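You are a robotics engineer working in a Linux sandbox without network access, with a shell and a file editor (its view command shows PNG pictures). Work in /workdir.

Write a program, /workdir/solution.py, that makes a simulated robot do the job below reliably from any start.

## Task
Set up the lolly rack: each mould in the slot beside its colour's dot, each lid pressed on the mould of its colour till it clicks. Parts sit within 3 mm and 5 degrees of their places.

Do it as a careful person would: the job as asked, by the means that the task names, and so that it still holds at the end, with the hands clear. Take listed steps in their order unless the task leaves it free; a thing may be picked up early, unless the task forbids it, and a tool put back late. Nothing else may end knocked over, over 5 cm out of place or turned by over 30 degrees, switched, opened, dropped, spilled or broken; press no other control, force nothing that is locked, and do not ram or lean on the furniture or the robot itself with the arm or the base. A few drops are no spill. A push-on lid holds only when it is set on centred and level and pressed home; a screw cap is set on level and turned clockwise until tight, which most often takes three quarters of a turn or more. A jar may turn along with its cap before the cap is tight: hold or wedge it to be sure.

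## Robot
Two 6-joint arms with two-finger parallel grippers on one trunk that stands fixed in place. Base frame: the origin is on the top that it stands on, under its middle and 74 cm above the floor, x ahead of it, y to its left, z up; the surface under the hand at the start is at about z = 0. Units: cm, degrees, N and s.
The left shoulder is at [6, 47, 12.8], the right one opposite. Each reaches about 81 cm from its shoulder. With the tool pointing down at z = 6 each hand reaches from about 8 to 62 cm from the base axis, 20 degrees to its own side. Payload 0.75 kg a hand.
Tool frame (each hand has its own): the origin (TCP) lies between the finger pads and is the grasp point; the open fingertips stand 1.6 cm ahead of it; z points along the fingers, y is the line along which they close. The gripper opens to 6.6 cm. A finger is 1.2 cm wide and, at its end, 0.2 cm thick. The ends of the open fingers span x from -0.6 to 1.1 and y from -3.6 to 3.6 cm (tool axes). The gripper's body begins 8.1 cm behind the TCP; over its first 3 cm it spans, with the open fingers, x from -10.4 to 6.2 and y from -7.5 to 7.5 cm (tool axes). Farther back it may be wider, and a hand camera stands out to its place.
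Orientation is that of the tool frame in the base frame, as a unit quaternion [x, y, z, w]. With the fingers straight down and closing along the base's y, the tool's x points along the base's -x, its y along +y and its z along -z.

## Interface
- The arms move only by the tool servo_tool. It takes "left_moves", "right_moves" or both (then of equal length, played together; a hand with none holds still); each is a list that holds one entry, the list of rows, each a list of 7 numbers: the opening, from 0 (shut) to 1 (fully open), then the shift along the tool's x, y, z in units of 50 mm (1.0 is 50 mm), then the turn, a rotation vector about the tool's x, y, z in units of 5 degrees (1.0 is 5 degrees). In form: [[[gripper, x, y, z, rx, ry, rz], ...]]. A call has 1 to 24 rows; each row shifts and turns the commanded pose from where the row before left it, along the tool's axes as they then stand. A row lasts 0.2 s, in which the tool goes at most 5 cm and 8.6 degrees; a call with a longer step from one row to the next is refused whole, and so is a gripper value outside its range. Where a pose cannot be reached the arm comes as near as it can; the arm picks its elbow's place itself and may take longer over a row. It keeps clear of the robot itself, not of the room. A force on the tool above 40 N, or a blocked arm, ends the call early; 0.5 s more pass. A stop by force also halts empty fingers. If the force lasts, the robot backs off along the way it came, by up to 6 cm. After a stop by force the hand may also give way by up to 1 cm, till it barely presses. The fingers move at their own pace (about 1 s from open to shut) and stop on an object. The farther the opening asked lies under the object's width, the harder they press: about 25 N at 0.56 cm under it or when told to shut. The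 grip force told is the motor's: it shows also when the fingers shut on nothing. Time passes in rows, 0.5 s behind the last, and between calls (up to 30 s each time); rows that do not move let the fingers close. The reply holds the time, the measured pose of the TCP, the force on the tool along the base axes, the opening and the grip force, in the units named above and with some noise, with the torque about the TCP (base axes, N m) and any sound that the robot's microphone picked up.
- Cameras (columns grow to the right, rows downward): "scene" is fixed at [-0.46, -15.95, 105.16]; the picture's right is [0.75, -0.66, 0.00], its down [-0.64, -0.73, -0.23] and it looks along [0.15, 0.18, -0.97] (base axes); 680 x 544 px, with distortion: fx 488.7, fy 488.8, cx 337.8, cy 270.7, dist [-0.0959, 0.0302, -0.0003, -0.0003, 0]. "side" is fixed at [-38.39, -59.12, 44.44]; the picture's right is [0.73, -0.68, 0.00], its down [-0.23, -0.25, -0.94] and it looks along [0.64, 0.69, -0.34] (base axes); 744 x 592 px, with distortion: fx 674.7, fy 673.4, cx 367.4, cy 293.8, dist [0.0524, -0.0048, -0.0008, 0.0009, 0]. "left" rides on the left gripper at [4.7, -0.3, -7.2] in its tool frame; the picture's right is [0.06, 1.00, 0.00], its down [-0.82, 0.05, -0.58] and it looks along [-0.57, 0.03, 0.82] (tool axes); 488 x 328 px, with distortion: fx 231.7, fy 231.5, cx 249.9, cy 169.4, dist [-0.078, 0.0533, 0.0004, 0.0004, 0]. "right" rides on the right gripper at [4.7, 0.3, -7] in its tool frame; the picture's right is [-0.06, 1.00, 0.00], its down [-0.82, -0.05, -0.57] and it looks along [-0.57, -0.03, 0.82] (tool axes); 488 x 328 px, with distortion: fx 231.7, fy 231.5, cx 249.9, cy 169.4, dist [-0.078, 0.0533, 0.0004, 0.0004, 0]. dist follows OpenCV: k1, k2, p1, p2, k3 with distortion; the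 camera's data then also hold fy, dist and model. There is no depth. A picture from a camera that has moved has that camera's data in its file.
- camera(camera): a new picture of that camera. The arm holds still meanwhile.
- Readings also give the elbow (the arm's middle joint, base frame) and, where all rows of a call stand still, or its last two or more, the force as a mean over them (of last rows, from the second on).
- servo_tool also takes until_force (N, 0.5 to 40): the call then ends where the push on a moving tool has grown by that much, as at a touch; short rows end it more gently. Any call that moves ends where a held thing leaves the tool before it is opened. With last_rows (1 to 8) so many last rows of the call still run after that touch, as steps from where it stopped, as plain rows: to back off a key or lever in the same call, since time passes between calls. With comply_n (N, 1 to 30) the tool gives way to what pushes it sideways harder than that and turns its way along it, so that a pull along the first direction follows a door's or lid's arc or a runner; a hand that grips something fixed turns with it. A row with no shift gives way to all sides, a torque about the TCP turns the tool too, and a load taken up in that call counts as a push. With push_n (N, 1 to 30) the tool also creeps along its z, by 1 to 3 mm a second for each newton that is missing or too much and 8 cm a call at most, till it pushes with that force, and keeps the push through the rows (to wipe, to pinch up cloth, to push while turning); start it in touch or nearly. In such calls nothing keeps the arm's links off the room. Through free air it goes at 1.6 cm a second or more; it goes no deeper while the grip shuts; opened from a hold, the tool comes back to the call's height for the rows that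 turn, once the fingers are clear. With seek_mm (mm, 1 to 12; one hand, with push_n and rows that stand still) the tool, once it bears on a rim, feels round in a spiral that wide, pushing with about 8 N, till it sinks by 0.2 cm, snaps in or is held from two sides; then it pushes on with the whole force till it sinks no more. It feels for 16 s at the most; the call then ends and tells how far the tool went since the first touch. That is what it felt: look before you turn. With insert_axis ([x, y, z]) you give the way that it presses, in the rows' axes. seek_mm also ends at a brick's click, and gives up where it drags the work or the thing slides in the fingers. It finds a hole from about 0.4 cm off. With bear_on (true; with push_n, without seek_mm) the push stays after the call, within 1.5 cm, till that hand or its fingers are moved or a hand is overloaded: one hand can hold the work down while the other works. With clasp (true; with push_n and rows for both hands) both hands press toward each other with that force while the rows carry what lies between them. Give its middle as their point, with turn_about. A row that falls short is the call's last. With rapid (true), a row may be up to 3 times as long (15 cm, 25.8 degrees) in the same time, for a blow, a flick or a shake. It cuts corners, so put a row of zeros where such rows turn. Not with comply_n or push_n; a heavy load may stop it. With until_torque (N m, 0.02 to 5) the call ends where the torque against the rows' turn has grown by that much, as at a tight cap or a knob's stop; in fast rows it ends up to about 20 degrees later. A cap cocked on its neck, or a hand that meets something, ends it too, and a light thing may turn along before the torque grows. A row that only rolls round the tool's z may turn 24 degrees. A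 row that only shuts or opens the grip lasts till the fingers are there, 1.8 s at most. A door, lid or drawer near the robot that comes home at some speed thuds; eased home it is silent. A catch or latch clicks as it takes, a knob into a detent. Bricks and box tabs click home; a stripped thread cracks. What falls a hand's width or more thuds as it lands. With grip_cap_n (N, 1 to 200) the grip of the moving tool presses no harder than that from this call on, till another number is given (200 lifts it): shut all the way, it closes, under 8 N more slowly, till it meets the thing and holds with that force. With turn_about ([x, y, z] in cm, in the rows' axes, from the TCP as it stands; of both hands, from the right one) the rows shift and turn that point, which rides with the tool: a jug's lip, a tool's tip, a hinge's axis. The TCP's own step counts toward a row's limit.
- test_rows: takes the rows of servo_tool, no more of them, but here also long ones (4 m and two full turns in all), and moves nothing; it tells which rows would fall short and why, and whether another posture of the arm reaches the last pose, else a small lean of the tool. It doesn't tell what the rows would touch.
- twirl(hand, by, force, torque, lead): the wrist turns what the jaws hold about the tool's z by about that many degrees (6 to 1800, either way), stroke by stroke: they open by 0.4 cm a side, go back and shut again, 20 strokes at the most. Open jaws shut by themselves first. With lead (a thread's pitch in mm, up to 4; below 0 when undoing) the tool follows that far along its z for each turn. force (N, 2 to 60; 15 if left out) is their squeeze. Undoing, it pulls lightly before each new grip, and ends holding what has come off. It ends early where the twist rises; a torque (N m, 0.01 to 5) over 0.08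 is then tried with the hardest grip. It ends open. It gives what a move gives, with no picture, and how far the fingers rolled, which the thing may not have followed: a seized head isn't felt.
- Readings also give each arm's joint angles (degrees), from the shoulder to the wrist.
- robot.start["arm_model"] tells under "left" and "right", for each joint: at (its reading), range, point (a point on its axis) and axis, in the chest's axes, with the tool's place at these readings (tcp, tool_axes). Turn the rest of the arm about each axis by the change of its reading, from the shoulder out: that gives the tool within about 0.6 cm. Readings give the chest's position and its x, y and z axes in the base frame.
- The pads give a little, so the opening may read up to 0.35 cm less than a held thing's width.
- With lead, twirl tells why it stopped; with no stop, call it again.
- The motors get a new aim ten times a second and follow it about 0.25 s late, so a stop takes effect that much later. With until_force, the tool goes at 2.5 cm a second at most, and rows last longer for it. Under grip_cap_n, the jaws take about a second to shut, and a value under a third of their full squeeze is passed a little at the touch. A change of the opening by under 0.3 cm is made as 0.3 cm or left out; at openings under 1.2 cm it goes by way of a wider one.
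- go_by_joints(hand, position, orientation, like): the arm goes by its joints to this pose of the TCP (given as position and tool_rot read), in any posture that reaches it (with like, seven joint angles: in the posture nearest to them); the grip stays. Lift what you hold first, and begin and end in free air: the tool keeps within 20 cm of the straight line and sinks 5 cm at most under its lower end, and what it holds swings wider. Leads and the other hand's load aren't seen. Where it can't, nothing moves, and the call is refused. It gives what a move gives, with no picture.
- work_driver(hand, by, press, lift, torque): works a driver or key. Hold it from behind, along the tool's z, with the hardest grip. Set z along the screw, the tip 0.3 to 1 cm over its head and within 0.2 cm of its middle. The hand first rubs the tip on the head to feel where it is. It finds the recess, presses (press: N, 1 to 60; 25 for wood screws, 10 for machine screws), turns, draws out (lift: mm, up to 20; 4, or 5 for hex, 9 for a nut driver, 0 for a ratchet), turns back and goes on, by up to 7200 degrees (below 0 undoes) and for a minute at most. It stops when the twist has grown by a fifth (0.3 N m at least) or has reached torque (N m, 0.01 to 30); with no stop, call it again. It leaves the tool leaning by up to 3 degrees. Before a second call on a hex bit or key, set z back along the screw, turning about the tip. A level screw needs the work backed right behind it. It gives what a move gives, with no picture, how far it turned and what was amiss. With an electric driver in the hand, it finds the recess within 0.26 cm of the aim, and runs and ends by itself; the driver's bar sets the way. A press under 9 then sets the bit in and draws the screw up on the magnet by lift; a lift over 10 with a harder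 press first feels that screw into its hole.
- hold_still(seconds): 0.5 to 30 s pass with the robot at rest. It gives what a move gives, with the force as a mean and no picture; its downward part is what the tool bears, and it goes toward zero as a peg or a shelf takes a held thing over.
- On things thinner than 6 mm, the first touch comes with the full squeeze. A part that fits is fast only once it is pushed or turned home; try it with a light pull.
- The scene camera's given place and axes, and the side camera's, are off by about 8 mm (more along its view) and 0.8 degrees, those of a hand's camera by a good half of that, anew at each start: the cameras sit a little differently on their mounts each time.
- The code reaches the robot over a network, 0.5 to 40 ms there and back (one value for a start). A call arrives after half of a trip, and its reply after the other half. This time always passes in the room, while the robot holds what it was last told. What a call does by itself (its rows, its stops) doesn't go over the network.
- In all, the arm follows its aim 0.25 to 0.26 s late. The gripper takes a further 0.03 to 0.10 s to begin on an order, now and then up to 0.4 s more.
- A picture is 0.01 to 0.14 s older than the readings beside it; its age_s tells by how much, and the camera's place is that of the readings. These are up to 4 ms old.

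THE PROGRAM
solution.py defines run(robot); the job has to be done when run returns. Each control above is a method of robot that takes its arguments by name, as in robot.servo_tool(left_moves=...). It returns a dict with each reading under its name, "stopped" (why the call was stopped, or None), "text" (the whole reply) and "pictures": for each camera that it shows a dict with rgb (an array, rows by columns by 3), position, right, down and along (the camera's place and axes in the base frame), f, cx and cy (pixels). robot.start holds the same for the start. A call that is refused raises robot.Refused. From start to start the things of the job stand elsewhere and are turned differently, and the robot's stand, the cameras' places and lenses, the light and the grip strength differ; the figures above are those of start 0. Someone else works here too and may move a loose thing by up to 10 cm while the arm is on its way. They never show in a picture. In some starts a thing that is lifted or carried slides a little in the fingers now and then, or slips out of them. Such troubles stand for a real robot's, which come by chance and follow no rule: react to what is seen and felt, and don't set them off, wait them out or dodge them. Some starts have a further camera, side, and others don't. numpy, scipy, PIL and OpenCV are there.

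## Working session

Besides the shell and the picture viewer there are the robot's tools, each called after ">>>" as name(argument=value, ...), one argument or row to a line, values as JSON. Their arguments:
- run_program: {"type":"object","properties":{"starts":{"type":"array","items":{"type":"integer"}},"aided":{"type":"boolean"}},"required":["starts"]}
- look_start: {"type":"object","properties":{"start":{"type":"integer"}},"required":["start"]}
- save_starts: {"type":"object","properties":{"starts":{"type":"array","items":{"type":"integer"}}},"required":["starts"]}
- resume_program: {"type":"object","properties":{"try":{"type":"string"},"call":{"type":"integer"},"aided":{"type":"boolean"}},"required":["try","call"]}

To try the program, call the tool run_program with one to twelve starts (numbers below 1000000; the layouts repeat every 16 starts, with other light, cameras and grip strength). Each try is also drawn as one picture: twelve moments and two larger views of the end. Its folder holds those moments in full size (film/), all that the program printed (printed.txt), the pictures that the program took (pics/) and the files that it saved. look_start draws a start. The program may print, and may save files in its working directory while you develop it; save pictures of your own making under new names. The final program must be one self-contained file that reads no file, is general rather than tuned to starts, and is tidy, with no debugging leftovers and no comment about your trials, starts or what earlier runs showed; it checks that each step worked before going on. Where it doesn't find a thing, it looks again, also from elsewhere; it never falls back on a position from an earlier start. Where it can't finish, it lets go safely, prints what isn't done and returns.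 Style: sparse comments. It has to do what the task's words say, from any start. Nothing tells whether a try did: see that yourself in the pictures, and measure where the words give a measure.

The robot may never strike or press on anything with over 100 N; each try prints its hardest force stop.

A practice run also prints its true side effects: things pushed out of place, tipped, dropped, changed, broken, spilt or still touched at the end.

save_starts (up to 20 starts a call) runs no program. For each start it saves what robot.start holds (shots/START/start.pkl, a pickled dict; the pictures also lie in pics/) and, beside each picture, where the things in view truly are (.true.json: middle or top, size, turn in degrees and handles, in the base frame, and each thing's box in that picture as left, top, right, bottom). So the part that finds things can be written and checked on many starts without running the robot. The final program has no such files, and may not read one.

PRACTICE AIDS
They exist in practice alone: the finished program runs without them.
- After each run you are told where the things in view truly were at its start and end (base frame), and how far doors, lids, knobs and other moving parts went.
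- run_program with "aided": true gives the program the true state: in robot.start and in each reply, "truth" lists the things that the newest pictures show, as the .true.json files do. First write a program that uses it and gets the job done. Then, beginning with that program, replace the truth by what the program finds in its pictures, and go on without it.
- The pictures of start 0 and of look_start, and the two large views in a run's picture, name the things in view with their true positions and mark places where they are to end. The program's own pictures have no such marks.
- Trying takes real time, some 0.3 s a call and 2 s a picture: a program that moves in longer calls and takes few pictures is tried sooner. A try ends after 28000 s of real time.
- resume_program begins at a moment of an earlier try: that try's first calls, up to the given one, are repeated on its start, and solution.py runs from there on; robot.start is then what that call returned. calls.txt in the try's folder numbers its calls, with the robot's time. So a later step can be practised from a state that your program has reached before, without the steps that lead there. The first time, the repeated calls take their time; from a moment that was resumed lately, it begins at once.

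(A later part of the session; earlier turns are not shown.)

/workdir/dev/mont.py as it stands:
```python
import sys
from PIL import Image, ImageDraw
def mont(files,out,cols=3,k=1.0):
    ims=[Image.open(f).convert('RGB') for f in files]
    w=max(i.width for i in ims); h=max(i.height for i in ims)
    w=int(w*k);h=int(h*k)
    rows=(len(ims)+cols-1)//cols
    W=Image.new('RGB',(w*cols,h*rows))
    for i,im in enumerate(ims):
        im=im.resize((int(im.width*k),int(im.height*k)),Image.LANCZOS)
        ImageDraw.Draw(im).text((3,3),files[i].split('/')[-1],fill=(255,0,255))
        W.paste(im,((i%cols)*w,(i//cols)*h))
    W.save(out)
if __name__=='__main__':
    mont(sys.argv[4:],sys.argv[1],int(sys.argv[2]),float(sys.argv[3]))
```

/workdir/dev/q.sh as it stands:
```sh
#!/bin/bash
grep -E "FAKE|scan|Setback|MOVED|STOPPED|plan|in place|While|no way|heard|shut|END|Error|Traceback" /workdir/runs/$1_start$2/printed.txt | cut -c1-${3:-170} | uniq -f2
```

```bash
cd /workdir; python3 dev/mont.py dev/a.png 2 1.3 runs/019_start75/ov/{422_scene,425_left,474_left,517_left}.jpg; cat src/plan.py
```

```text
from world import *

LEVERS = np.radians([55, 60, 45, 20, 28, 12])  # about how far the hand goes for a degree of each joint
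HOVER = {MOULD: MOULD_HEIGHT - COLLAR + 1.4, LID: STICK_END + 1.2}
HANDOVER, SET_DOWN = 3.0, 3.2


class Planner:
    """Finds free paths, places to look from, and the grasps and changes of grasp that bring a part home."""

    def __init__(self, world):
        self.world = world
        self.random = np.random.default_rng(1)
        air = pose(Rotation.random(5000, 2).as_matrix(), self.random.uniform((16, -24, 17), (42, 24, 30), (5000, 3)))
        spots = np.array([flat(*v) for v in self.random.uniform((12, -36, 0), (46, 36, 360), (2500, 3))])
        flips = np.tile([np.eye(4), HALF_TURN], (len(spots) // 2, 1, 1))
        self.places = {(shape, in_air): air if in_air else spots @ RESTS[shape][0][0] @ flips
                       for shape in (MOULD, LID) for in_air in (0, 1)}
        self.tables = {}

    def route(self, arm, goal, margin, without=()):
        """Postures that lead to the goal and keep the margin, but near an end that has less; or None."""
        world, kin = self.world, arm.kin
        free = world.gauge(arm, world.hand_boxes(arm), world.boxes(without, [world.arms[OTHER[arm.hand]]]), margin + 0.5)
        ends = np.array([arm.q, goal])
        tools, spare, room = kin.forward(ends), free(ends), min(3, kin.room(ends).min() - 0.5)

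        def fine(qs):
            far, turned = gap(kin.forward(qs)[:, None], tools)
            needed = np.minimum(margin, (spare - 0.2 + 0.3 * np.maximum(far + turned / 6 - 4, 0)).min(1))
            return (free(qs) >= needed) & (kin.room(qs) > room)

        middle = line(*tools, 2)[0]
        near = [backed(T, d) for T in tools for d in (4, 9)] + [shifted(T, d * Z) for T in (*tools, middle) for d in (3, 6, 10, 16)]
        scattered = ends[0] + self.random.uniform(-0.1, 1.1, (150, 6)) * (ends[1] - ends[0]) \
            + self.random.normal(0, 1, (150, 6)) * (14, 14, 16, 20, 20, 20) - (0, 10, 0, 0, 0, 0)
        nodes = np.clip(np.vstack([kin.joints(np.array(near)), scattered]), kin.limits[:, 0] + 7, kin.limits[:, 1] - 7)
        nodes = np.vstack([ends, nodes[fine(nodes)][:70]])
        length = np.abs(nodes[:, None] - nodes) @ LEVERS
        heap, paths = [(0.0, 0.0, 0, ())], {}
        for _ in range(300):
            while heap and heap[0][2] in paths:
                heapq.heappop(heap)
            if not heap:
                break
            _, cost, node, before = heapq.heappop(heap)
            if before and not fine(np.linspace(nodes[before[-1]], nodes[node], 2 + int(length[before[-1], node] / 2))).all():
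                continue
            paths[node] = before + (node,)
            if node == 1:
                return [nodes[i] for i in paths[1][1:]]
            for after, step in enumerate(length[node] + 8):
                heapq.heappush(heap, (cost + step + 1.3 * length[after, 1], cost + step, after, paths[node]))
        return None

    def sights(self, arm, target, distance, axes, margin, angle=21.0):
        """Of tool poses with these axes, those from which the camera sees the target clearly, and their strains."""
        spot = self.world.calibration.mount(arm.hand)[:3, 3] + distance * turn(Y, -angle)[:, 2]
        poses = pose(axes, target - axes @ spot)
        strain = arm.kin.strain(poses)
        around = self.world.boxes(arms=[self.world.arms[OTHER[arm.hand]]])
        ok = np.isfinite(strain)
        if ok.any():
            ok[ok] = self.world.gauge(arm, gripper(WIDEST), around, margin + 0.5)(arm.kin.joints(poses[ok])) >= margin
        return poses[ok], strain[ok]

    def vantage(self, arm, part, distance, like, margin):
        """A tool pose, turned little from the given one, for a look at a thing."""
        turns = unit(self.random.normal(size=(160, 3))) * np.radians(np.linspace(0, 75, 160))[:, None]
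        poses, strain = self.sights(arm, part.middle, distance, Rotation.from_rotvec(turns).as_matrix() @ like[:3, :3], margin)
        if not len(poses):
            return None
        eyes = (poses @ self.world.calibration.mount(arm.hand))[:, :3, 3]
        around, points = self.world.boxes([part], [self.world.arms[OTHER[arm.hand]]]), apply(part.T, part.shape.points[::5])
        blocked = np.array([hidden(eye, points, around).mean() for eye in eyes])
        return poses[np.argmin(gap(poses, like)[1] / 8 + strain + 8 * blocked)]

    def effort(self, arm, poses):
        """The strain of going straight through tool poses that lie along the first axis."""
        jump = np.abs(np.diff(arm.kin.joints(poses), axis=0)).max((0, -1))
        return np.where(jump < 45, arm.kin.strain(poses).mean(0) + ramp(poses[0, ..., 2, 2], -0.6, 0.4) ** 2 * 2, np.inf)

    def squeeze(self, arm, hand, poses, around, least):
        """A cost for tight places along tool poses, infinite for too tight ones."""
        spare = self.world.gauge(arm, hand, around, 1.5)(arm.kin.joints(poses)).min()
        return 2.5 * ramp(spare, 1.2, 0) ** 2 + 20 * max(0, -spare) if spare > least else math.inf

    def sunk(self, part):
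        """How deep the part reaches into the rack, the holder or a mould."""
        sockets = [t for t in self.world.things() if t is not part and (t.shape in (RACK, HOLDER) or (t.shape is MOULD and t.home))]
        tops = [t.T[2, 3] for t in sockets if clearance(part.boxes, t.boxes) < (0.5 if part.T[2, 2] > 0.8 else -0.5)]
        return max(tops, default=-math.inf) - apply(part.T, part.shape.vertices)[:, 2].min()

    def lift_needed(self, part):
        return max(2.5, self.sunk(part) + 1)

    def pick_cost(self, arm, part, grasp, around, lift):
        """The cost of picking a part up. With it, by how much to lean the grasp about a lying lid's axis,
        and how much higher to grip so that the fingertips stay off the table."""
        lowest, hand = apply(part.T, part.shape.vertices)[:, 2].min(), gripper(grasp.opening)
        T, options = shifted(part.T, -lowest * (lowest < 1) * Z), [(math.inf, (0, 0))]
        for roll in (0, -13, 13, -25, 25) if part.shape is LID and abs(T[2, 2]) < 0.6 > abs((T @ grasp.T)[2, 1]) else (0,):
            way = T @ flat(0, 0, roll) @ grasp.way_in
            higher = max(0.0, 0.28 - bottom(placed(way[0], hand)))
            if way[0, 2, 2] > -0.4 or higher > 0.65 or min(options)[0] < abs(roll) / 12:
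                continue
            way = shifted(way, higher * Z)
            up = np.array([shifted(way[0], d * lift * Z) for d in (0.5, 1)])
            cost = self.effort(arm, np.vstack([way[::-1], up])) + 0.8 * (between(way[0, :3, 2], -Z) / 45) ** 2
            if cost < math.inf:
                cost += self.squeeze(arm, hand, way, around, part.margin) + abs(roll) / 12 + 4 * higher
            if cost < math.inf:
                options.append((cost + 0.3 * self.squeeze(arm, gripper(grasp.width), up, around, part.margin), (roll, higher)))
        cost, manner = min(options)
        return cost + sum(3 / (1 + gap(grasp.T, g.T)[1] / 30) for a, g in part.failed if a is arm), manner

    def fit_cost(self, arm, part, grasp):
        """The cost of bringing a part home from this grasp, and whether to give it a half turn for that."""
        held = part.arm is arm and arm.grasp is grasp
        tool, top = (inv(arm.grip), HOVER[part.shape] - (2 if part.shape is LID else 0.8)) if held else (grasp.T, HOVER[part.shape])
        tilt = between(tool[:3, 2], -Z)
        if not grasp.head or tilt > 52:
            return math.inf, False
        options = []
        for flipped in (False, True):
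            T = self.world.seat(part.colour) @ (HALF_TURN if flipped else np.eye(4)) @ tool
            way = np.array([shifted(T, d * Z) for d in (0.6 if part.shape is MOULD else 0.1, top - 1, top)])
            cost = self.effort(arm, way) + (tilt / 22) ** 2 + grasp.across * (0.5 if part.shape is LID else 1.0)
            if cost < math.inf:
                cost += self.squeeze(arm, gripper(grasp.opening), way, self.world.boxes([part, self.world.twin(part)]), part.margin)
            options.append((cost, flipped))
        return min(options)

    def spare_places(self, arm):
        """Tool poses in which the held part can be left on a free patch of the table, the gentlest first."""
        world, hand = self.world, self.world.hand_boxes(arm)
        T = np.array([pointing((x, y, 0), *angles) for x, y, *angles in
                      self.random.uniform((12, -48, -180, -55, -55), (46, 48, 180, 55, 55), (3000, 5))])
        T[:, 2, 3] = 0.15 - bottom(placed(T, hand))
        part = T @ arm.grip
        fall = np.min([between(part[:, 2, :3], sign * rest[2, :3]) for rest, _, _ in RESTS[arm.part.shape] for sign in (1, -1)], 0) / 8 \
            if arm.part.shape is MOULD else part[:, 2, 3]
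        cost = self.effort(arm, np.array([T, shifted(T, 8 * Z)])) + fall
        T = T[np.argsort(cost)[:min(200, np.isfinite(cost).sum())]]
        return T[world.gauge(arm, hand, world.boxes(arms=[world.arms[OTHER[arm.hand]]])[1:], 6)(arm.kin.joints(T)) > 5]

    def holds(self, shape):
        return [(arm, grasp) for arm in self.world.arms.values() for grasp in GRASPS[shape]]

    def reach(self, arm, shape, grasp, in_air):
        """The effort of taking or leaving a part with this grasp at each of the places for a change of grasp."""
        T = self.places[shape, in_air] @ grasp.T
        cost = T[:, 2, 3] / 30 if in_air else np.where(T[:, 2, 2] < -0.6, 2 + 2 * T[:, 2, 2], np.inf)
        if not in_air and clearance(placed(T[:2], gripper(grasp.opening)), TABLE).max() < 0.15:
            cost += np.inf
        ok = np.isfinite(cost) & (norm(T[:, :3, 3] - arm.kin.hand * T[:, :3, 2] - arm.kin.shoulder) < arm.kin.upper + arm.kin.fore)
        cost[~ok] = np.inf
        cost[ok] += self.effort(arm, np.array([T[ok], backed(T[ok], 9) if in_air else shifted(T[ok], 9 * Z)]))
        return cost

    def changes(self, shape):
        """For changes of grasp by way of the table and from hand to hand: each hold's efforts at the places,
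        and the least cost between any two holds where nothing is in the way."""
        if shape not in self.tables:
            holds, grasps = self.holds(shape), GRASPS[shape]
            efforts = [np.array([self.reach(arm, shape, g, in_air) for arm, g in holds], np.float32) for in_air in (False, True)]
            least = np.array([[(E[:, row < np.inf] + row[row < np.inf]).min(1, initial=np.inf) for row in E] for E in efforts])
            apart = np.zeros((len(grasps), len(grasps)), bool)
            for i, g in enumerate(grasps):
                others = [j for j, h in enumerate(grasps) if h.head != g.head]
                apart[i, others] = clearance(np.array([grasps[j].sweep for j in others]), g.sweep[0], 1.2).min(1) > 1.0
            least[1][np.kron(1 - np.eye(2), apart & apart.T) == 0] = np.inf
            self.tables[shape] = efforts, least
        return self.tables[shape]

    def change(self, part, first, second, in_air):
        """The cost and the part's pose for a change from one hold to another, with all that stands about."""
        world, shape = self.world, part.shape
        (giver, held), (taker, grasp) = (self.holds(shape)[i] for i in (first, second))
        costs = self.changes(shape)[0][in_air][[first, second]].sum(0)
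        order = np.argsort(costs)[:80]
        order = order[np.isfinite(costs[order])]
        places, around = self.places[shape, in_air][order], world.boxes([part])
        ok = clearance(placed(places, shape.boxes), around[1:], 6) >= 5
        for arm, g in ((giver, held), (taker, grasp)):
            if ok.any():
                T = places[ok] @ g.T
                q = arm.kin.joints(np.array([T, backed(T, 9 if in_air else 4)]))
                ok[ok] = (world.gauge(arm, gripper(g.opening), around[0 if in_air else 1:])(q).min(0) >= 3) \
                    & (clearance(placed(T, gripper(g.opening)), TABLE) > 0.15)
        for i in np.flatnonzero(ok)[:5]:
            giving = world.arm_boxes(giver, giver.kin.joints(places[i] @ held.T), gripper(held.opening))
            taking = taker.kin.joints(np.array([backed(places[i] @ grasp.T, d) for d in (0, 9)]))
            if not in_air or world.gauge(taker, gripper(grasp.opening), giving)(taking).min() > 0.9:
                return costs[order[i]], places[i]
        return math.inf, None

    def plan(self, part, taker=None):
        """The cheapest steps that bring the part home, each as (kind, arm, grasp, detail); or None."""
        holds = self.holds(part.shape)
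        fits = [self.fit_cost(arm, part, g) for arm, g in holds]
        if part.arm:
            picks = [(0 if hold == (part.arm, part.arm.grasp) else math.inf, 0) for hold in holds]
        else:
            around, lift = self.world.boxes([part]), self.lift_needed(part)
            picks = [self.pick_cost(arm, part, g, around, lift) if taker in (None, arm) else (math.inf, 0) for arm, g in holds]
        first, last = (np.array([cost for cost, _ in options]) for options in (picks, fits))
        fees = np.array([SET_DOWN + 4 * (part.shape is LID), HANDOVER])
        costs, places = self.changes(part.shape)[1] + fees[:, None, None], {}
        for _ in range(400):
            edges, to_go = costs.min(0), last
            for _ in range(4):
                to_go = np.minimum(last, (edges + to_go).min(1))
            i = int(np.argmin(first + to_go))
            if first[i] + to_go[i] == math.inf:
                break
            steps = [] if part.arm else [("pick", *holds[i], picks[i][1])]
            while last[i] > to_go[i]:
                j = int(np.argmin(edges[i] + to_go))
                key = int(np.argmin(costs[:, i, j])), i, j
                if key not in places:
                    cost, places[key] = self.change(part, i, j, key[0])
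                    costs[key] = cost + fees[key[0]]
                    break
                steps.append((("set down", "hand over")[key[0]], *holds[j], places[key]))
                i = j
            else:
                return steps + [("fit", *holds[i], fits[i][1])]
        return None
```

View /workdir/dev/a.png

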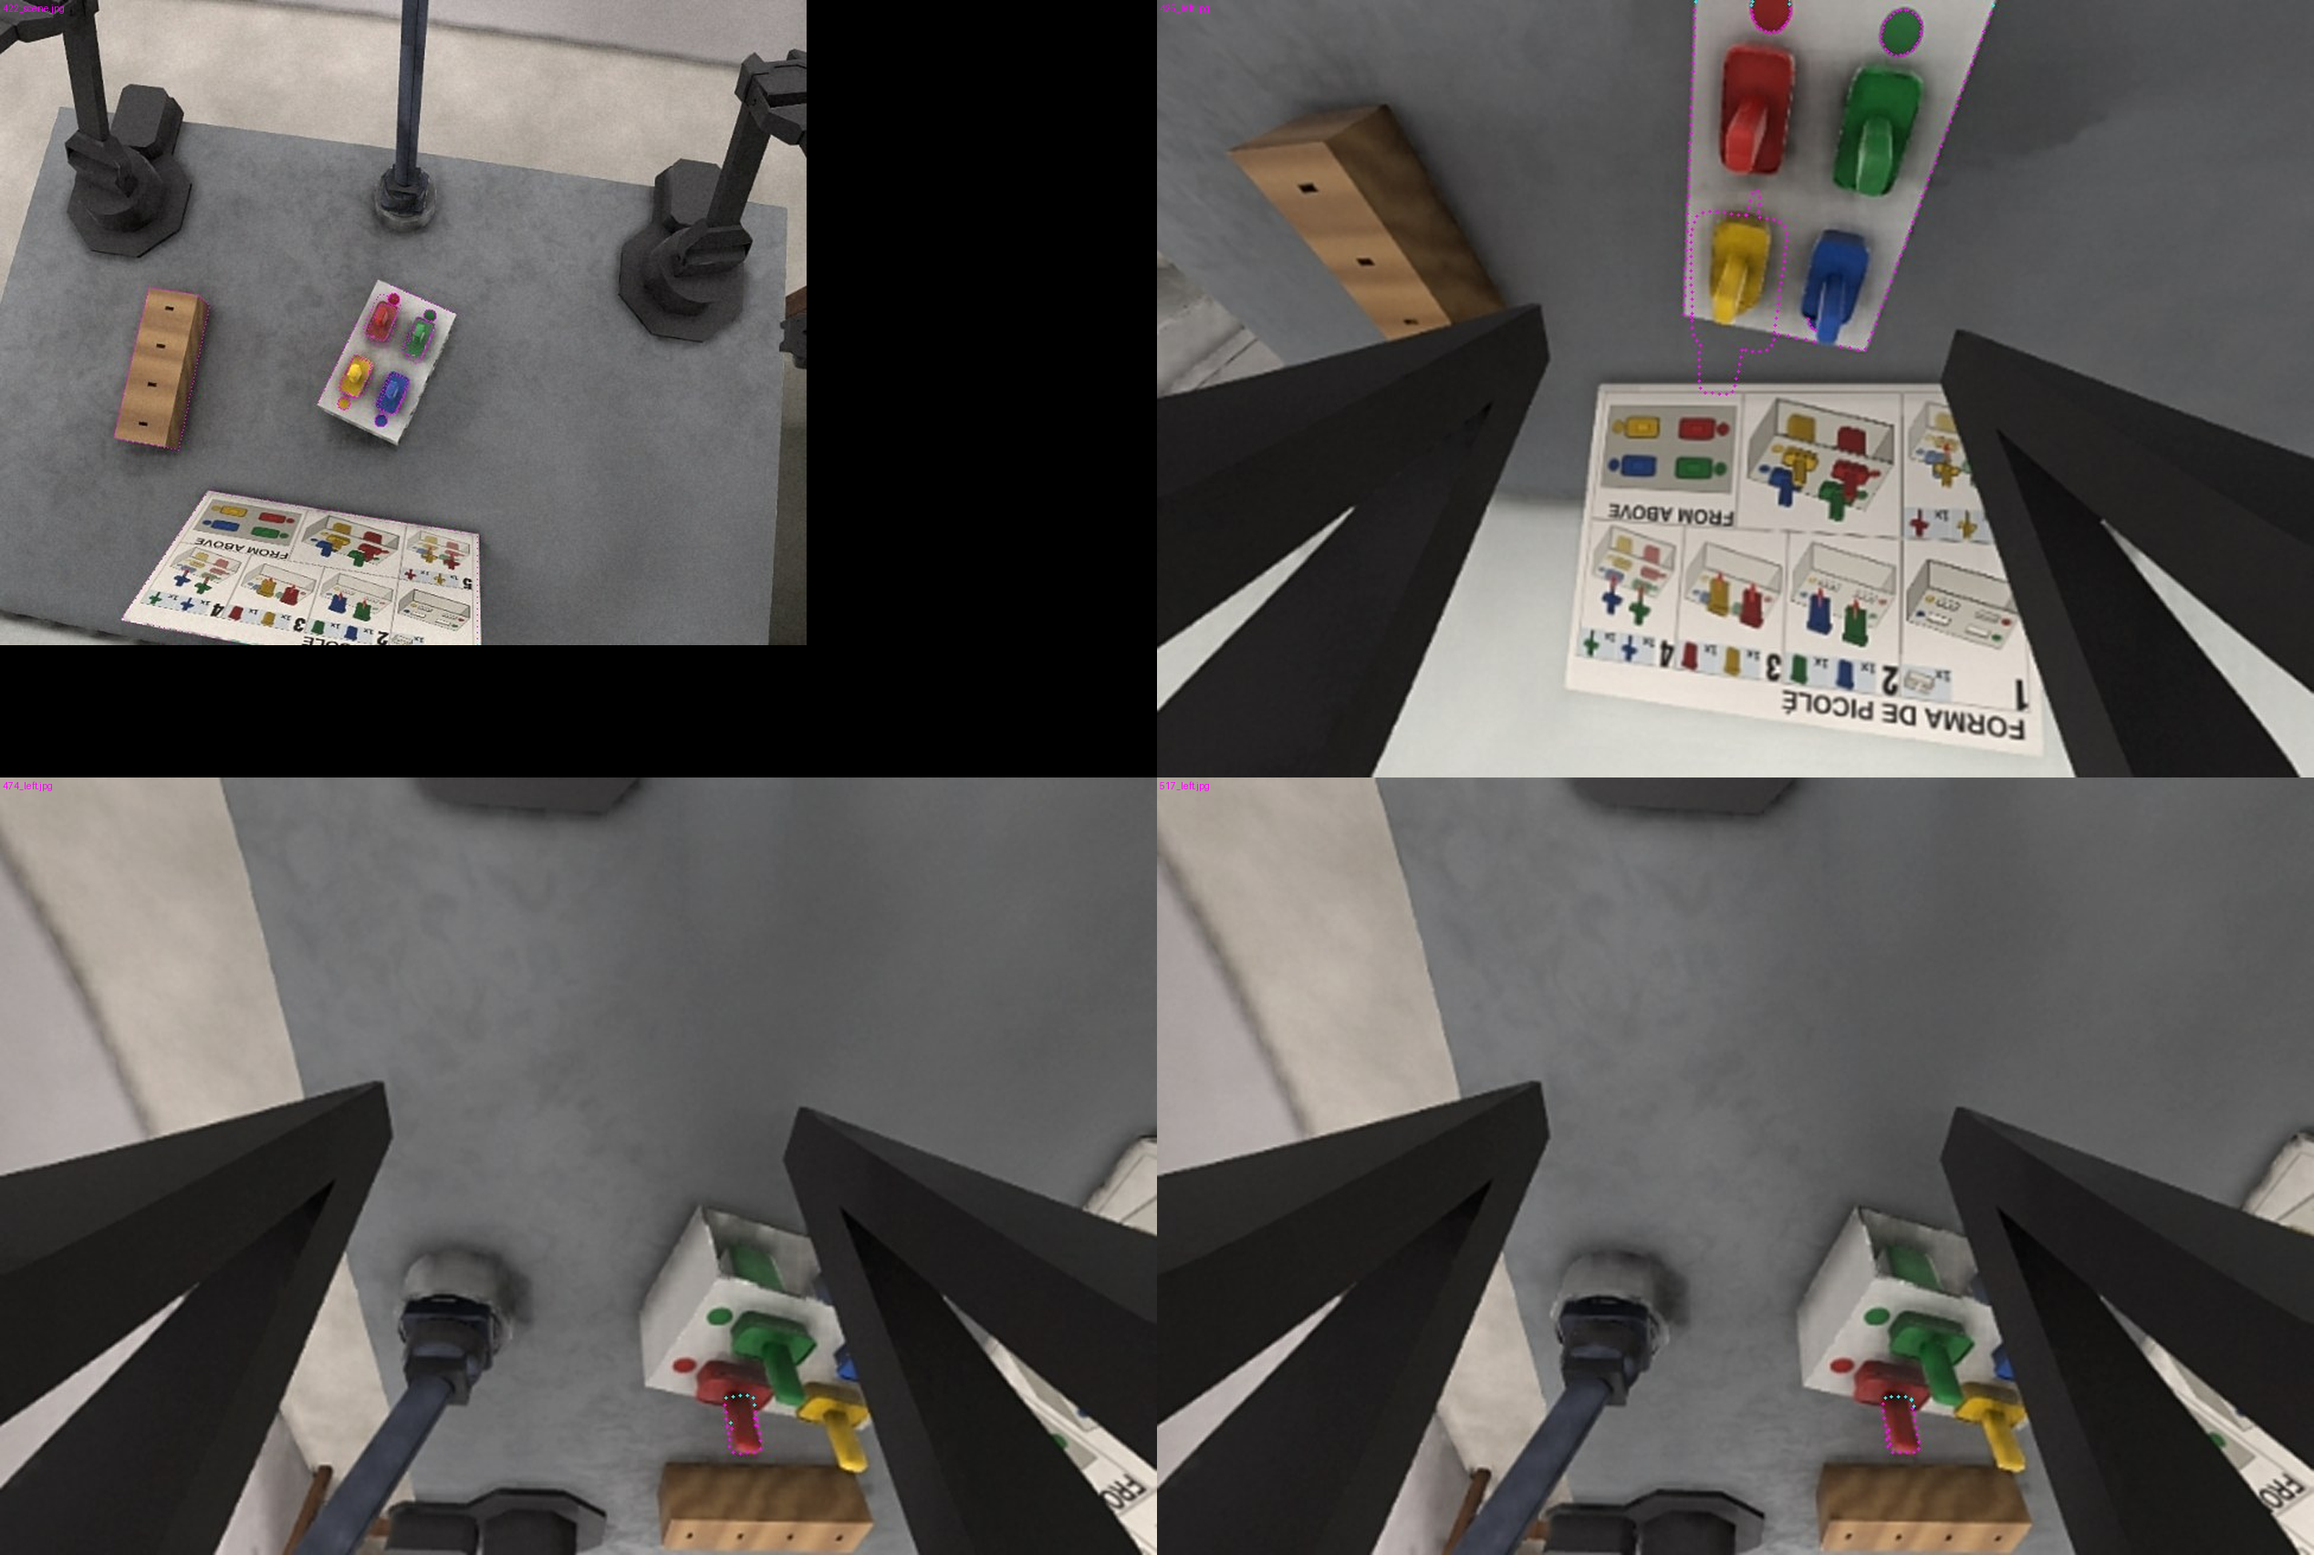

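```bash
cd /workdir; cat src/shapes.py; sed -n 95,195p src/arm.py
```

```text
from geo import *


# Shapes. A mould's origin is the middle of its mouth and a lid's the middle of its plate's underside,
# so the two coincide once the lid is home. The rack's and the holder's origin is the middle of the top.

COLOURS = ("blue", "green", "yellow", "red")
RACK_TOP, HOLDER_TOP = 8.2, 6.8
MOULD_HEIGHT, COLLAR, PLUG, STICK_END, HANDLE_END = 8.8, 1.2, 0.6, 6.1, 4.8
QUADRANTS = ((1, 1), (-1, 1), (-1, -1), (1, -1))
SLOT, SLOT_HALF, DOT, DOT_RADIUS = (4.5, 3.0), (2.35, 1.25), (8.63, 3.0), 0.91
HALF_TURN = flat(0, 0, 180)
WIDEST, PAD = 6.6, 0.3


def ring(hx, hy, z, radius=0.0):
    """Corners of a rounded rectangle, counter-clockwise."""
    steps = np.radians([0, 30, 60, 90] if radius else [0])
    return np.array([(sx * (hx - radius) + radius * math.cos(k * math.pi / 2 + a),
                      sy * (hy - radius) + radius * math.sin(k * math.pi / 2 + a), z)
                     for k, (sx, sy) in enumerate(QUADRANTS) for a in steps])


class Shape:
    """Convex pieces for the outline, creases within it, boxes for clearance, and points spread through them."""

    def __init__(self, name, pieces, creases=()):
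        self.name, self.creases = name, creases
        self.pieces = [np.vstack(rings) for rings in pieces]
        self.boxes = np.array([box(*zip(p.min(0), p.max(0))) for p in self.pieces])
        self.vertices = np.vstack(self.pieces)
        self.middle = (self.vertices.min(0) + self.vertices.max(0)) / 2
        grids = [itertools.product(*(np.linspace(-0.7 * h, 0.7 * h, min(7, 1 + round(2 * h))) for h in B[3, :3]))
                 for B in self.boxes]
        self.points = np.vstack([apply(B, list(grid)) for B, grid in zip(self.boxes, grids)])

    def at(self, T):
        return [apply(T, p) for p in self.pieces]

    def squeezed(self, share):
        return Shape(self.name, [[p * (share, 1, 1)] for p in self.pieces], [c * (share, 1, 1) for c in self.creases])

    def apart(self, A, B):
        """How far the shape moves between two poses, at most; a half turn about its axis changes nothing."""
        return min(norm(apply(A, self.vertices) - apply(T, self.vertices)).max() for T in (B, B @ HALF_TURN))


MOULD = Shape("mould", [[ring(2.7, 1.38, 0, 0.65), ring(2.7, 1.38, -COLLAR, 0.65)],
                        [ring(2.3, 1.17, -COLLAR, 0.5), ring(2.05, 1.1, -MOULD_HEIGHT, 0.5)]],
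              [ring(2.14, 1.09, 0, 0.5), ring(2.0, 0.97, -8.5, 0.3)])
LID = Shape("lid", [[ring(1.0, 0.58, 0.37, 0.28), ring(1.0, 0.58, 4.47, 0.28), ring(0.67, 0.3, HANDLE_END)],
                    [ring(0.56, 0.15, -PLUG), ring(0.56, 0.15, -5.75), ring(0.26, 0.15, -STICK_END)],
                    [ring(2.87, 1.6, 0, 0.6), ring(2.87, 1.6, 0.48, 0.6)],
                    [ring(1.98, 0.88, 0), ring(1.98, 0.88, -PLUG)]],
            [ring(2.77, 1.57, 0.48, 0.65)])
RACK = Shape("rack", [[ring(10.5, 6.5, 0), ring(10.5, 6.5, -RACK_TOP)]])
HOLDER = Shape("holder", [[ring(11.8, 4, 0), ring(11.8, 4, -HOLDER_TOP)]])

# The leaflet's origin is the middle of its foot, with x pointing to its back.
BOARD = pose(turn(Y, 35))
PAGE = apply(BOARD, [(0, 21, 0), (0, 21, 29.7), (0, -21, 29.7), (0, -21, 0)])
LEAFLET = Shape("leaflet", [[ring(9.6, 21, 0) + 9.6 * X, ring(0.3, 21, 26.5) + 18.9 * X]])
LEAFLET.boxes = np.vstack([placed(BOARD, [box((0, 3), (-21, 21), (0, 32.4))]), [box((9.5, 19.3), (-21, 21), (0, 13))]])

TABLE = np.array([box((-40, 110), (-150, 150), (-30, 0))])
TRUNK = np.array([box((-5.5, 5.5), (-5.5, 5.5), (0, 5)), box((-25, 4), (-4, 4), (5, 12)),
                  box((-25, 2), (-3, 3), (12, 52)), box((-25, 6), (-11, 11), (52, 75))])
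ARM_BASE = np.vstack([placed(flat(0, 0, yaw), [box((-10, 10), (-4.2, 4.2), (0, 1.8))]) for yaw in (0, 45, 90, 135)]
                     + [placed(flat(0, 0, yaw), [box((-6, 6), (-3.5, 3.5), (0, 9))]) for yaw in (0, 60, 120)]
                     + [[box((-4.5, 4.5), (-4.5, 4.5), (9, 18)), box((-22, -6), (-5, 5), (0, 6))]])
UPPER_ARM, FOREARM = np.array([box((-4, 4), (-3.5, 3.5), (6, 35))]), np.array([box((-5, 5), (-3.5, 3.5), (-4, 27))])
PALM = np.array([box((-2.5, 2.5), (-7.5, 7.5), (-10, -7.3)), box((2.5, 6.2), (-1.2, 1.2), (-9.4, -7.1)),
                 box((-11.7, -3), (-2.5, 2.5), (-13.9, -9.3)), box((-3.6, 3.6), (-3.6, 3.6), (-23.5, -10))])
FINGER = np.array([box((-0.35, 1.0), (0, 0.45), (0.9, 1.6)), box((-0.7, 1.15), (0.05, 0.8), (0.1, 0.9)),
                   box((-1.1, 1.4), (0.15, 1.25), (-1.0, 0.1)), box((-1.65, 1.7), (0.25, 1.85), (-2.5, -1.0)),
                   box((-2.3, 2.1), (0.4, 2.5), (-4.0, -2.5)), box((-2.6, 3.15), (0.5, 2.7), (-7.3, -4.0))])


def gripper(width):
    """The boxes of a hand in its tool frame, the fingers first."""
    finger = placed(pose(p=Y * width / 2), FINGER)
    return np.vstack([finger, placed(np.diag([1.0, -1, 1, 1]), finger), PALM])


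class Grasp:
    """A way to hold a part: by its head (collar, handle) or tail (body, stick), with the fingers closing
    in a direction about its axis, and the tool pitched from that axis. T is the tool in the part's frame."""

    def __init__(self, shape, head, yaw, pitch):
        self.head, self.pitch, self.across = head, pitch, yaw % 180 == 90
        height = {MOULD: (-5.5, -0.6), LID: (-3.9, 2.6)}[shape][head]
        ahead = 0.9 if shape is LID and head and abs(pitch) > 45 else 0.7 if shape is MOULD and head else 0.4
        self.T = pointing(height * Z, yaw, pitch) @ pose(p=(-PAD, 0, -ahead))
        self.width = 2 * shape.boxes[0 if head else 1][3, 0 if self.across else 1]
        self.opening = min(WIDEST, max(self.width + 1.4, 2.0))
        self.way_in = np.array([backed(self.T, distance) for distance in (0, 1.5, 3.5)])
        self.sweep = placed(self.way_in, gripper(self.opening))
        others = np.delete(shape.boxes, 0 if head else 1, 0)
        self.fits = min(clearance(placed(self.T, gripper(self.width)), others), clearance(self.sweep, shape.boxes).min()) > 0.2


HEAD_PITCHES = (0, 7, 14, 21, 28, 36, 45, 60, 75, 90, 105)
TAIL_PITCHES = (60, 75, 90, 105, 120, 140, 160, 180)
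GRASPS = {shape: [g for head, pitches in ((True, HEAD_PITCHES), (False, TAIL_PITCHES)) for yaw in (0, 90, 180, 270)
                  for pitch in sorted({*pitches, *(-p for p in pitches if p < 180)})
                  if (g := Grasp(shape, head, yaw, pitch)).fits] for shape in (MOULD, LID)}


def resting(shape, R, floor=0.0):
    return pose(R, Z * (floor - (shape.vertices @ R[2]).min()))


# The poses in which a part may come to rest, but for place and heading; each with its support and likelihood.
RESTS = {MOULD: [(resting(MOULD, np.eye(3)), None, 1.0), (pose(p=Z * (RACK_TOP + COLLAR)), RACK, 1.0),
                 (resting(MOULD, turn(X, 180)), None, 0.85)]
         + [(resting(MOULD, R, floor), support, 0.9) for R in (turn(X, 87.3), turn(Y, 85.1))
            for floor, support in ((0, None), (RACK_TOP, RACK))],
         LID: [(resting(LID, turn(X, 103)), None, 1.0), (pose(p=Z * (HOLDER_TOP + PLUG)), HOLDER, 1.0),
               (pose(p=Z * (RACK_TOP + COLLAR)), RACK, 0.95), (resting(LID, turn(X, 103), RACK_TOP), RACK, 0.85),
               (resting(LID, turn(X, 103), HOLDER_TOP), HOLDER, 0.85)]
         + [(resting(LID, R), None, 0.85) for R in (turn(X, 76.5), turn(Y, 114), turn(Y, 67.5))]}
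        steps = [self.command]
        for T in poses:
            far, turned = gap(steps[-1], T)
            steps += list(line(steps[-1], T, max(1, math.ceil(max(far / 4.8, turned / 8.3)))))
        for first in range(1, len(steps), 24):
            rows = []
            for T in steps[first:first + 24]:
                step = inv(self.command) @ T
                rows.append([min(1.0, max(0.0, self.opening / WIDEST)), *map(float, step[:3, 3] / 5),
                             *map(float, np.degrees(rotvec(step[:3, :3])) / 5)])
                self.command = T
            self.link.call("servo_tool", **{self.hand + "_moves": [rows]})
            self.heard += "".join(row for row in self.reply["text"].splitlines() if row.startswith("heard"))
            if self.reply["stopped"]:
                self.command, self.synced = self.aim(self.q), False
                raise Trouble("the %s arm was stopped: %s" % (self.hand, self.reply["stopped"]))

    def sync(self):
        """An absolute move to where the hand is, after which the robot's own command is known again."""
        T = self.aim(self.q)
        try:
            self.link.call("go_by_joints", hand=self.hand, position=T[:3, 3].tolist(), like=self.reply[self.hand + "_joint angles"],
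                           orientation=Rotation.from_matrix(T[:3, :3]).as_quat().tolist())
        except Trouble:
            return
        self.command, self.synced = T, not self.reply["stopped"]

    def follow(self, path, pace=3.5, halt=True):
        """Goes through true postures, straight in the joints between them, by at most pace cm a row."""
        points, directions, last = [], [], self.q
        for q in path:
            far, turned = gap(self.kin.forward(last), self.kin.forward(q))
            count = max(1, math.ceil(max(far / pace, turned / (2 * pace), np.abs(q - last).max() / (2 * pace + 1))))
            rest = halt and q is not path[-1]
            points += [last + (q - last) * (i + 1) / count for i in range(count)] + [q] * rest
            directions += [np.clip((q - last) / count / 0.12, -1, 1)] * (count + rest)
            last = q
        commands = [self.aim(q, d) for q, d in zip(points, directions)]
        self.play(commands + [commands[-1], commands[-1], self.aim(last)])
        if self.synced and len(points) > 4:
            steady = np.abs(np.sum(directions[-4:], 0)) > 3.9
            self.learn(commands[-1], directions[-1], steady & (np.abs(points[-1] - points[-5]) > 1.5))

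    def within_reach(self, T, point):
        """T, leaned about that point of the tool by no more than the joints' limits call for."""
        turns = [angle * turn(Z, heading)[0] for angle in np.radians(np.arange(0, 25, 1.5)) for heading in range(0, 360, 30)]
        axes = Rotation.from_rotvec(turns).as_matrix() @ T[:3, :3]
        poses = pose(axes, apply(T, point) - axes @ point)
        return next(iter(poses[self.kin.room(self.kin.joints(poses)) > 3]), T)

    def straight(self, T, pace=1.0, point=np.zeros(3)):
        T = self.within_reach(T, point)
        far, turned = gap(self.T, T)
        path = self.kin.joints(line(self.T, T, max(1, math.ceil(max(far / pace, turned / (3 * pace))))))
        if self.kin.room(path).min() < -1 or np.abs(np.diff([self.q, *path], axis=0)).max() > 40:
            raise Trouble("the %s arm cannot go straight there" % self.hand)
        self.follow(list(path), 2 * pace, halt=False)

    def settle(self, T, within, point=np.zeros(3), along=Z):
        """Nudges as few joints as will do till that point of the tool is where T puts it.
        A miss along the given direction counts less."""
        T = self.within_reach(T, point)
        tip, weights, more = pose(p=point), np.eye(6) / math.radians(12 * within), np.zeros((3, 6))
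        weights[:3, :3] = (np.eye(3) - 0.75 * np.outer(along, along)) / within
        for _ in range(7):
            q, now = self.q, self.T @ tip
            miss = weights @ offset(now, T @ tip)
            slopes = weights @ np.array([offset(now, self.kin.forward(q + 0.1 * e) @ tip) / 0.1 for e in np.eye(6)]).T
            risk = (norm(slopes.T) * self.SCATTER) ** 2 / 2
            steps = [np.linalg.lstsq(slopes * used, miss, rcond=None)[0] * used for used in itertools.product((0, 1), repeat=6)]
            step = min(steps, key=lambda s: norm(slopes @ s - miss) ** 2 + risk @ (s != 0) + 0.3 * s @ s)
            if norm(miss) < 1 or not step.any():
                return
            way = np.sign(step).astype(int)
            pulse = self.aim(q + step, way, more[way, range(6)])
            self.play([pulse, pulse, pulse, self.aim(q + step)])
            more[way, range(6)] += np.clip(0.8 * (q + step - self.q), -0.4, 0.4) * np.abs(way)

    def lean(self, T, point, newtons):
        """Holds the tool at T while that point of it pushes down with about this force."""
        q = self.kin.joints(T)
        bent = self.GIVE * self.kin.levers(q, point, -newtons * Z)
        self.play([self.aim(q, more=bent)] * 4)

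    def set_jaws(self, opening):
        if abs(opening - self.opening) > 0.15:
            self.opening = opening
            self.play([self.command])
        return self.width

    def hold(self, part, grip):
        """Notes that the part sits at this pose in the tool frame, and which grasp is nearest to that."""
        def unlike(grasp):
            far, turned = gap(grasp.T, inv(grip))
            return far + turned / 10
        self.part, self.grip, self.grasp, part.arm = part, grip, min(GRASPS[part.shape], key=unlike), self

    def let_go(self):
        if self.part.arm is self:
            self.part.arm = None
        self.part = self.grasp = self.grip = None
```

```bash
cd /workdir; for s in 65 68; do echo == $s; dev/q.sh 019 $s 130 | grep -vE "shut|heard|in place\.$"; done; cat dev/shaken.py
```

```text
== 65
FAKE no set-down
[38 78s] plan blue mould pick L Hy-7 > fit
[50 100s] plan blue mould fit
[52 107s] FAKE drop blue mould at [32.22  1.36 24.92]
Setback with the blue mould: fake drop.
[63 123s] plan blue mould pick R Ty-90 > hand over L Hy14 > fit
[82 149s] plan blue mould hand over L Hy14 > fit
[97 176s] plan blue mould fit
[98 178s] FAKE drop blue mould at [ 23.36 -12.9   22.95]
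Setback with the blue mould: fake drop.
[109 193s] FAKE unseen blue mould
[120 224s] scan True
[120 224s] plan blue mould pick R Tx-90 roll0+0.4 > hand over L Hy-14 > fit
[137 247s] plan blue mould hand over L Hy-14 > fit
[156 277s] plan blue mould hand over R Ty-75 > hand over L Hy14 > fit
Setback with the blue mould: it cannot be made out in the fingers.
[182 317s] FAKE rack hidden from the scene camera
[190 336s] scan True
[190 336s] plan green mould pick L Hy0 > fit
[204 356s] plan green mould fit
[223 382s] plan yellow mould pick L Hx-21 > fit
[236 404s] plan yellow mould hand over R Tx75 > hand over L Hx-21 > fit
Setback with the yellow mould: the fingers did not close on it as they should.
[267 455s] plan yellow mould hand over R Tx75 > hand over L Hx-21 > fit
Setback with the yellow mould: the fingers did not close on it as they should.
[299 507s] plan yellow mould fit
[325 554s]    STOPPED stopped in row 7 (left hand): the held thing left the tool; the commanded pose is now the measured one
Setback with the yellow mould: the left arm was stopped: stopped in row 7 (left hand): the held thing left the tool; the commanded
[334 571s] plan red mould pick L Hy-14 > fit
[336 577s] plan red mould pick L Hy14 > fit
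[346 588s] plan red mould fit
[370 622s] plan blue mould None
There is no way to bring the blue mould home for now.
[373 626s] FAKE unseen yellow mould
[375 632s] scan True
[375 632s] plan yellow mould pick L Tx-75 > hand over R Hy0 > fit
[379 641s] plan yellow mould pick L Hx-21 > fit
[390 655s] plan yellow mould hand over R Ty90 > hand over L Hx-21 > fit
[409 684s] plan yellow mould hand over L Hx-21 > fit
[425 710s] plan yellow mould hand over R Ty90 > hand over L Hx-21 > fit
[443 736s] plan yellow mould hand over L Hx-21 > fit
[456 756s] plan yellow mould hand over R Ty90 > hand over L Hx-21 > fit
[471 778s] plan yellow mould hand over L Hx-21 > fit
[487 802s] plan yellow mould hand over R Ty90 > hand over L Hx-21 > fit
[505 827s] plan yellow mould hand over L Hx-21 > fit
[519 848s] plan yellow mould hand over R Ty90 > hand over L Hx-21 > fit
Setback with the yellow mould: the changes of grasp lead nowhere.
[546 884s] plan yellow mould hand over L Hx-21 > fit
[567 920s] plan yellow mould hand over R Ty90 > hand over L Hx-21 > fit
[581 941s] plan yellow mould hand over L Hx-21 > fit
[595 962s] plan yellow mould hand over R Ty90 > hand over L Hx-21 > fit
[609 983s] plan yellow mould hand over L Hx-21 > fit
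[622 1003s] plan yellow mould hand over R Ty90 > hand over L Hx-21 > fit
[636 1024s] plan yellow mould hand over L Hx-21 > fit
[651 1046s] plan yellow mould hand over R Ty90 > hand over L Hx-21 > fit
[665 1067s] plan yellow mould hand over L Hx-21 > fit
[678 1087s] plan yellow mould hand over R Ty90 > hand over L Hx-21 > fit
Setback with the yellow mould: the changes of grasp lead nowhere.
[699 1116s] plan yellow mould hand over L Hx-21 > fit
[714 1144s] plan yellow mould hand over R Ty90 > hand over L Hx-21 > fit
[728 1164s] plan yellow mould hand over L Hx-21 > fit
[745 1190s] plan yellow mould hand over R Ty90 > hand over L Hx-21 > fit
[759 1210s] plan yellow mould hand over L Hx-21 > fit
[776 1235s] plan yellow mould hand over R Ty90 > hand over L Hx-21 > fit
[790 1255s] plan yellow mould hand over L Hx-21 > fit
[808 1281s] plan yellow mould fit
Setback with the yellow mould: it does not go home.
[852 1362s] plan blue mould pick R Ty-90 > hand over L Hy14 > fit
[869 1386s] plan blue mould hand over L Hy14 > fit
[884 1413s] plan blue mould fit
[907 1446s] FAKE unseen yellow mould
[915 1466s] scan True
[915 1466s] plan yellow mould pick L Hx-21 > fit
[931 1488s] plan yellow mould hand over R Ty90 > hand over L Hx-21 > fit
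[946 1514s] plan yellow mould hand over L Hx-21 > fit
[964 1541s] plan yellow mould hand over R Ty90 > hand over L Hx-21 > fit
[978 1563s] plan yellow mould hand over L Hx-21 > fit
[994 1587s] plan yellow mould fit
[1020 1631s] plan blue lid pick R Tx120 > hand over L Hy14 > fit
[1034 1652s] plan blue lid hand over L Hy14 > fit
[1049 1679s] plan blue lid fit
[1071 1710s] plan green lid pick R Tx-120 > hand over L Hy7 > fit
[1086 1729s] plan green lid hand over L Hy7 > fit
[1106 1764s] plan green lid fit
[1131 1798s] plan yellow lid pick R Tx105 > hand over L Hx28 > fit
[1144 1814s] plan yellow lid hand over L Hx28 > fit
[1159 1840s] plan yellow lid fit
[1185 1879s] plan red lid pick R Hy0 > fit
[1198 1896s] plan red lid fit
[1222 1932s] END real 1918s cpu 123s setbacks 10
== 68
FAKE no set-down
[35 77s] plan blue mould pick L Hx7 > fit
[46 100s] plan blue mould fit
[46 100s] FAKE rack [-4.42 -0.97  0.  ] 12.314562370103012
Setback with the blue mould: the rack is not where it was.
[56 115s] plan blue mould fit
[73 146s] plan green mould pick L Hy0 > fit
[86 165s] plan green mould fit
[109 200s] FAKE unseen yellow mould
[111 206s] scan True
[111 206s] plan yellow mould pick L Hy0 > fit
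[128 236s] plan yellow mould fit
[129 241s] FAKE drop yellow mould at [35.73 11.91 20.04]
Setback with the yellow mould: fake drop.
[139 254s] plan yellow mould pick L Hy0 > fit
[155 276s] plan yellow mould fit
Setback with the yellow mould: it does not go home.
[234 392s] plan yellow mould fit
[261 438s]    STOPPED stopped in row 15 (left hand): the held thing left the tool; the commanded pose is now the measured one
Setback with the yellow mould: the left arm was stopped: stopped in row 15 (left hand): the held thing left the tool; the commande
[270 450s] plan red mould pick L Hy0 > fit
[283 468s] plan red mould fit
[309 513s] plan yellow mould pick L Tx-90 roll0+0.2 > hand over R Hy14 > fit
[322 531s] plan yellow mould hand over R Hy14 > fit
[359 592s] plan yellow mould fit
[384 631s] FAKE drop yellow mould at [32.63 -2.32 22.92]
[385 632s]    !!MOVED red lid [35.5, -21.1, 1.8] -> [34.7, -21.7, 1.8] -136.0 102
Setback with the yellow mould: fake drop.
[394 645s] plan yellow mould pick R Hx90 > hand over L Ty120 > hand over R Hy14 > fit
[408 666s] plan yellow mould hand over L Ty105 > hand over R Hy14 > fit
[427 694s] plan yellow mould hand over R Hy14 > fit
[444 721s] plan yellow mould hand over L Tx90 > hand over R Hy7 > fit
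[461 747s] plan yellow mould hand over R Hy14 > fit
[478 770s] plan yellow mould fit
[506 810s] plan blue lid pick L Tx-140 > hand over R Hy7 > fit
[506 810s] FAKE before inspect blue lid [-9.08  0.3   0.  ]
[512 824s] plan blue lid pick L Tx-140 > hand over R Hy7 > fit
[531 850s] plan blue lid hand over R Hy7 > fit
[551 883s] plan blue lid fit
[582 925s] plan green lid pick R Tx120 > hand over L Hx14 > fit
[585 931s] plan green lid pick R Tx90 roll13+0.0 > hand over L Hx7 > fit
[585 931s] FAKE before take green lid [-3.56 -3.67  0.  ]
Setback with the green lid: it was lost from sight.
[595 944s] plan green lid pick R Tx-120 > hand over L Hx14 > fit
[613 970s] plan green lid hand over L Hx14 > fit
[631 997s] plan green lid fit
[657 1035s] plan yellow lid pick R Tx105 > hand over L Hy0 > fit
[674 1060s] plan yellow lid hand over L Hy0 > fit
[694 1090s] plan yellow lid fit
[721 1128s] FAKE unseen red lid
[725 1133s] scan True
[725 1133s] plan red lid pick L Hx-60 roll0+0.2 > hand over R Ty90 > hand over L Hy0 > fit
[730 1146s] plan red lid pick L Hx60 roll0+0.1 > hand over R Ty90 > hand over L Hy-7 > fit
[764 1193s] plan red lid hand over R Ty90 > hand over L Hy-7 > fit
[779 1220s] plan red lid hand over L Hy-7 > fit
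[801 1253s] plan red lid fit
[829 1293s] END real 1307s cpu 87s setbacks 6
"""Development only: falsifies beliefs now and then, to exercise the searching."""
from harness import *
import harness
R={}
def jolt():
    g=R['g']; a=g.uniform(0,360); return turn(Z,a)[:,0]*g.uniform(3,10), g.uniform(-25,25)
def moved(T):
    d,yaw=jolt(); return pose(turn(Z,yaw)@T[:3,:3],T[:3,3]+d),d
def b_pick(s,part,*a):
    if R['g'].random()<0.05: part.T,d=moved(part.T); P('FAKE before inspect',part,d)
def b_take(s,arm,part,*a):
    if not part.arm and R['g'].random()<0.03: part.T,d=moved(part.T); P('FAKE before take',part,d)
def b_fit(s,part,*a):
    if R['g'].random()<0.05:
        W=s.world; d,yaw=jolt(); W.calibration.x[36:39]+=(d[0],d[1],math.radians(yaw/2)); W.rack.T=pose(turn(Z,yaw/2)@W.rack.T[:3,:3],W.rack.T[:3,3]+d); P('FAKE rack',d,yaw/2)
wrap(Job,'pick',None,b_pick); wrap(Job,'take',None,b_take); wrap(Job,'fit',None,b_fit)
def a_prep(s,r,c):
    if sys._getframe(3).f_code.co_name=='bring_home' and R['g'].random()<0.15:
        p=sys._getframe(3).f_locals['part']
        if not p.arm and not p.home: p.T=None; P('FAKE unseen',p)
wrap(Job,'prepare',a_prep)
def b_prep(s):
    if s.world.rack.T is not None and R['g'].random()<0.02: R['blind']=1; P('FAKE rack hidden from the scene camera')
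wrap(Job,'prepare',None,b_prep)
_fr=Finder.find_rack
def fr(s,v):
    if v.name=='scene' and R.pop('blind',0): s.world.rack.unseen+=1; return False
    return _fr(s,v)
Finder.find_rack=fr
wrap(Job,'scan',lambda s,r,c,*a:P('scan',r))
def run(robot):
    R['g']=np.random.default_rng(int(abs(robot.start['left_position'][0]*100+robot.start['right_position'][1]*1000)))
    harness.run(robot)
import plan as planmod
_follow=Arm.follow
def follow(s,path,*a,**k):
    g=R['g']
    if s.part and s.part.arm is s and not a and not k and R.get('drops',0)<2 and g.random()<0.17:
        R['drops']=R.get('drops',0)+1
        pts=[s.q,*path]; u=min(g.uniform(0.2,1.4),0.999)*len(path); i=int(u)
        _follow(s,list(path[:i])+[pts[i]+(pts[i+1]-pts[i])*(u-i)])
        P('FAKE drop',s.part,'at',s.T[:3,3]); s.set_jaws(min(WIDEST,s.width+1.5)); s.set_jaws(0); raise Trouble('fake drop')
    return _follow(s,path,*a,**k)
Arm.follow=follow
_run=run
def run(robot):
    if int(robot.start['left_position'][0]*100)%2: planmod.SET_DOWN=20; print('FAKE no set-down')
    _run(robot)
```

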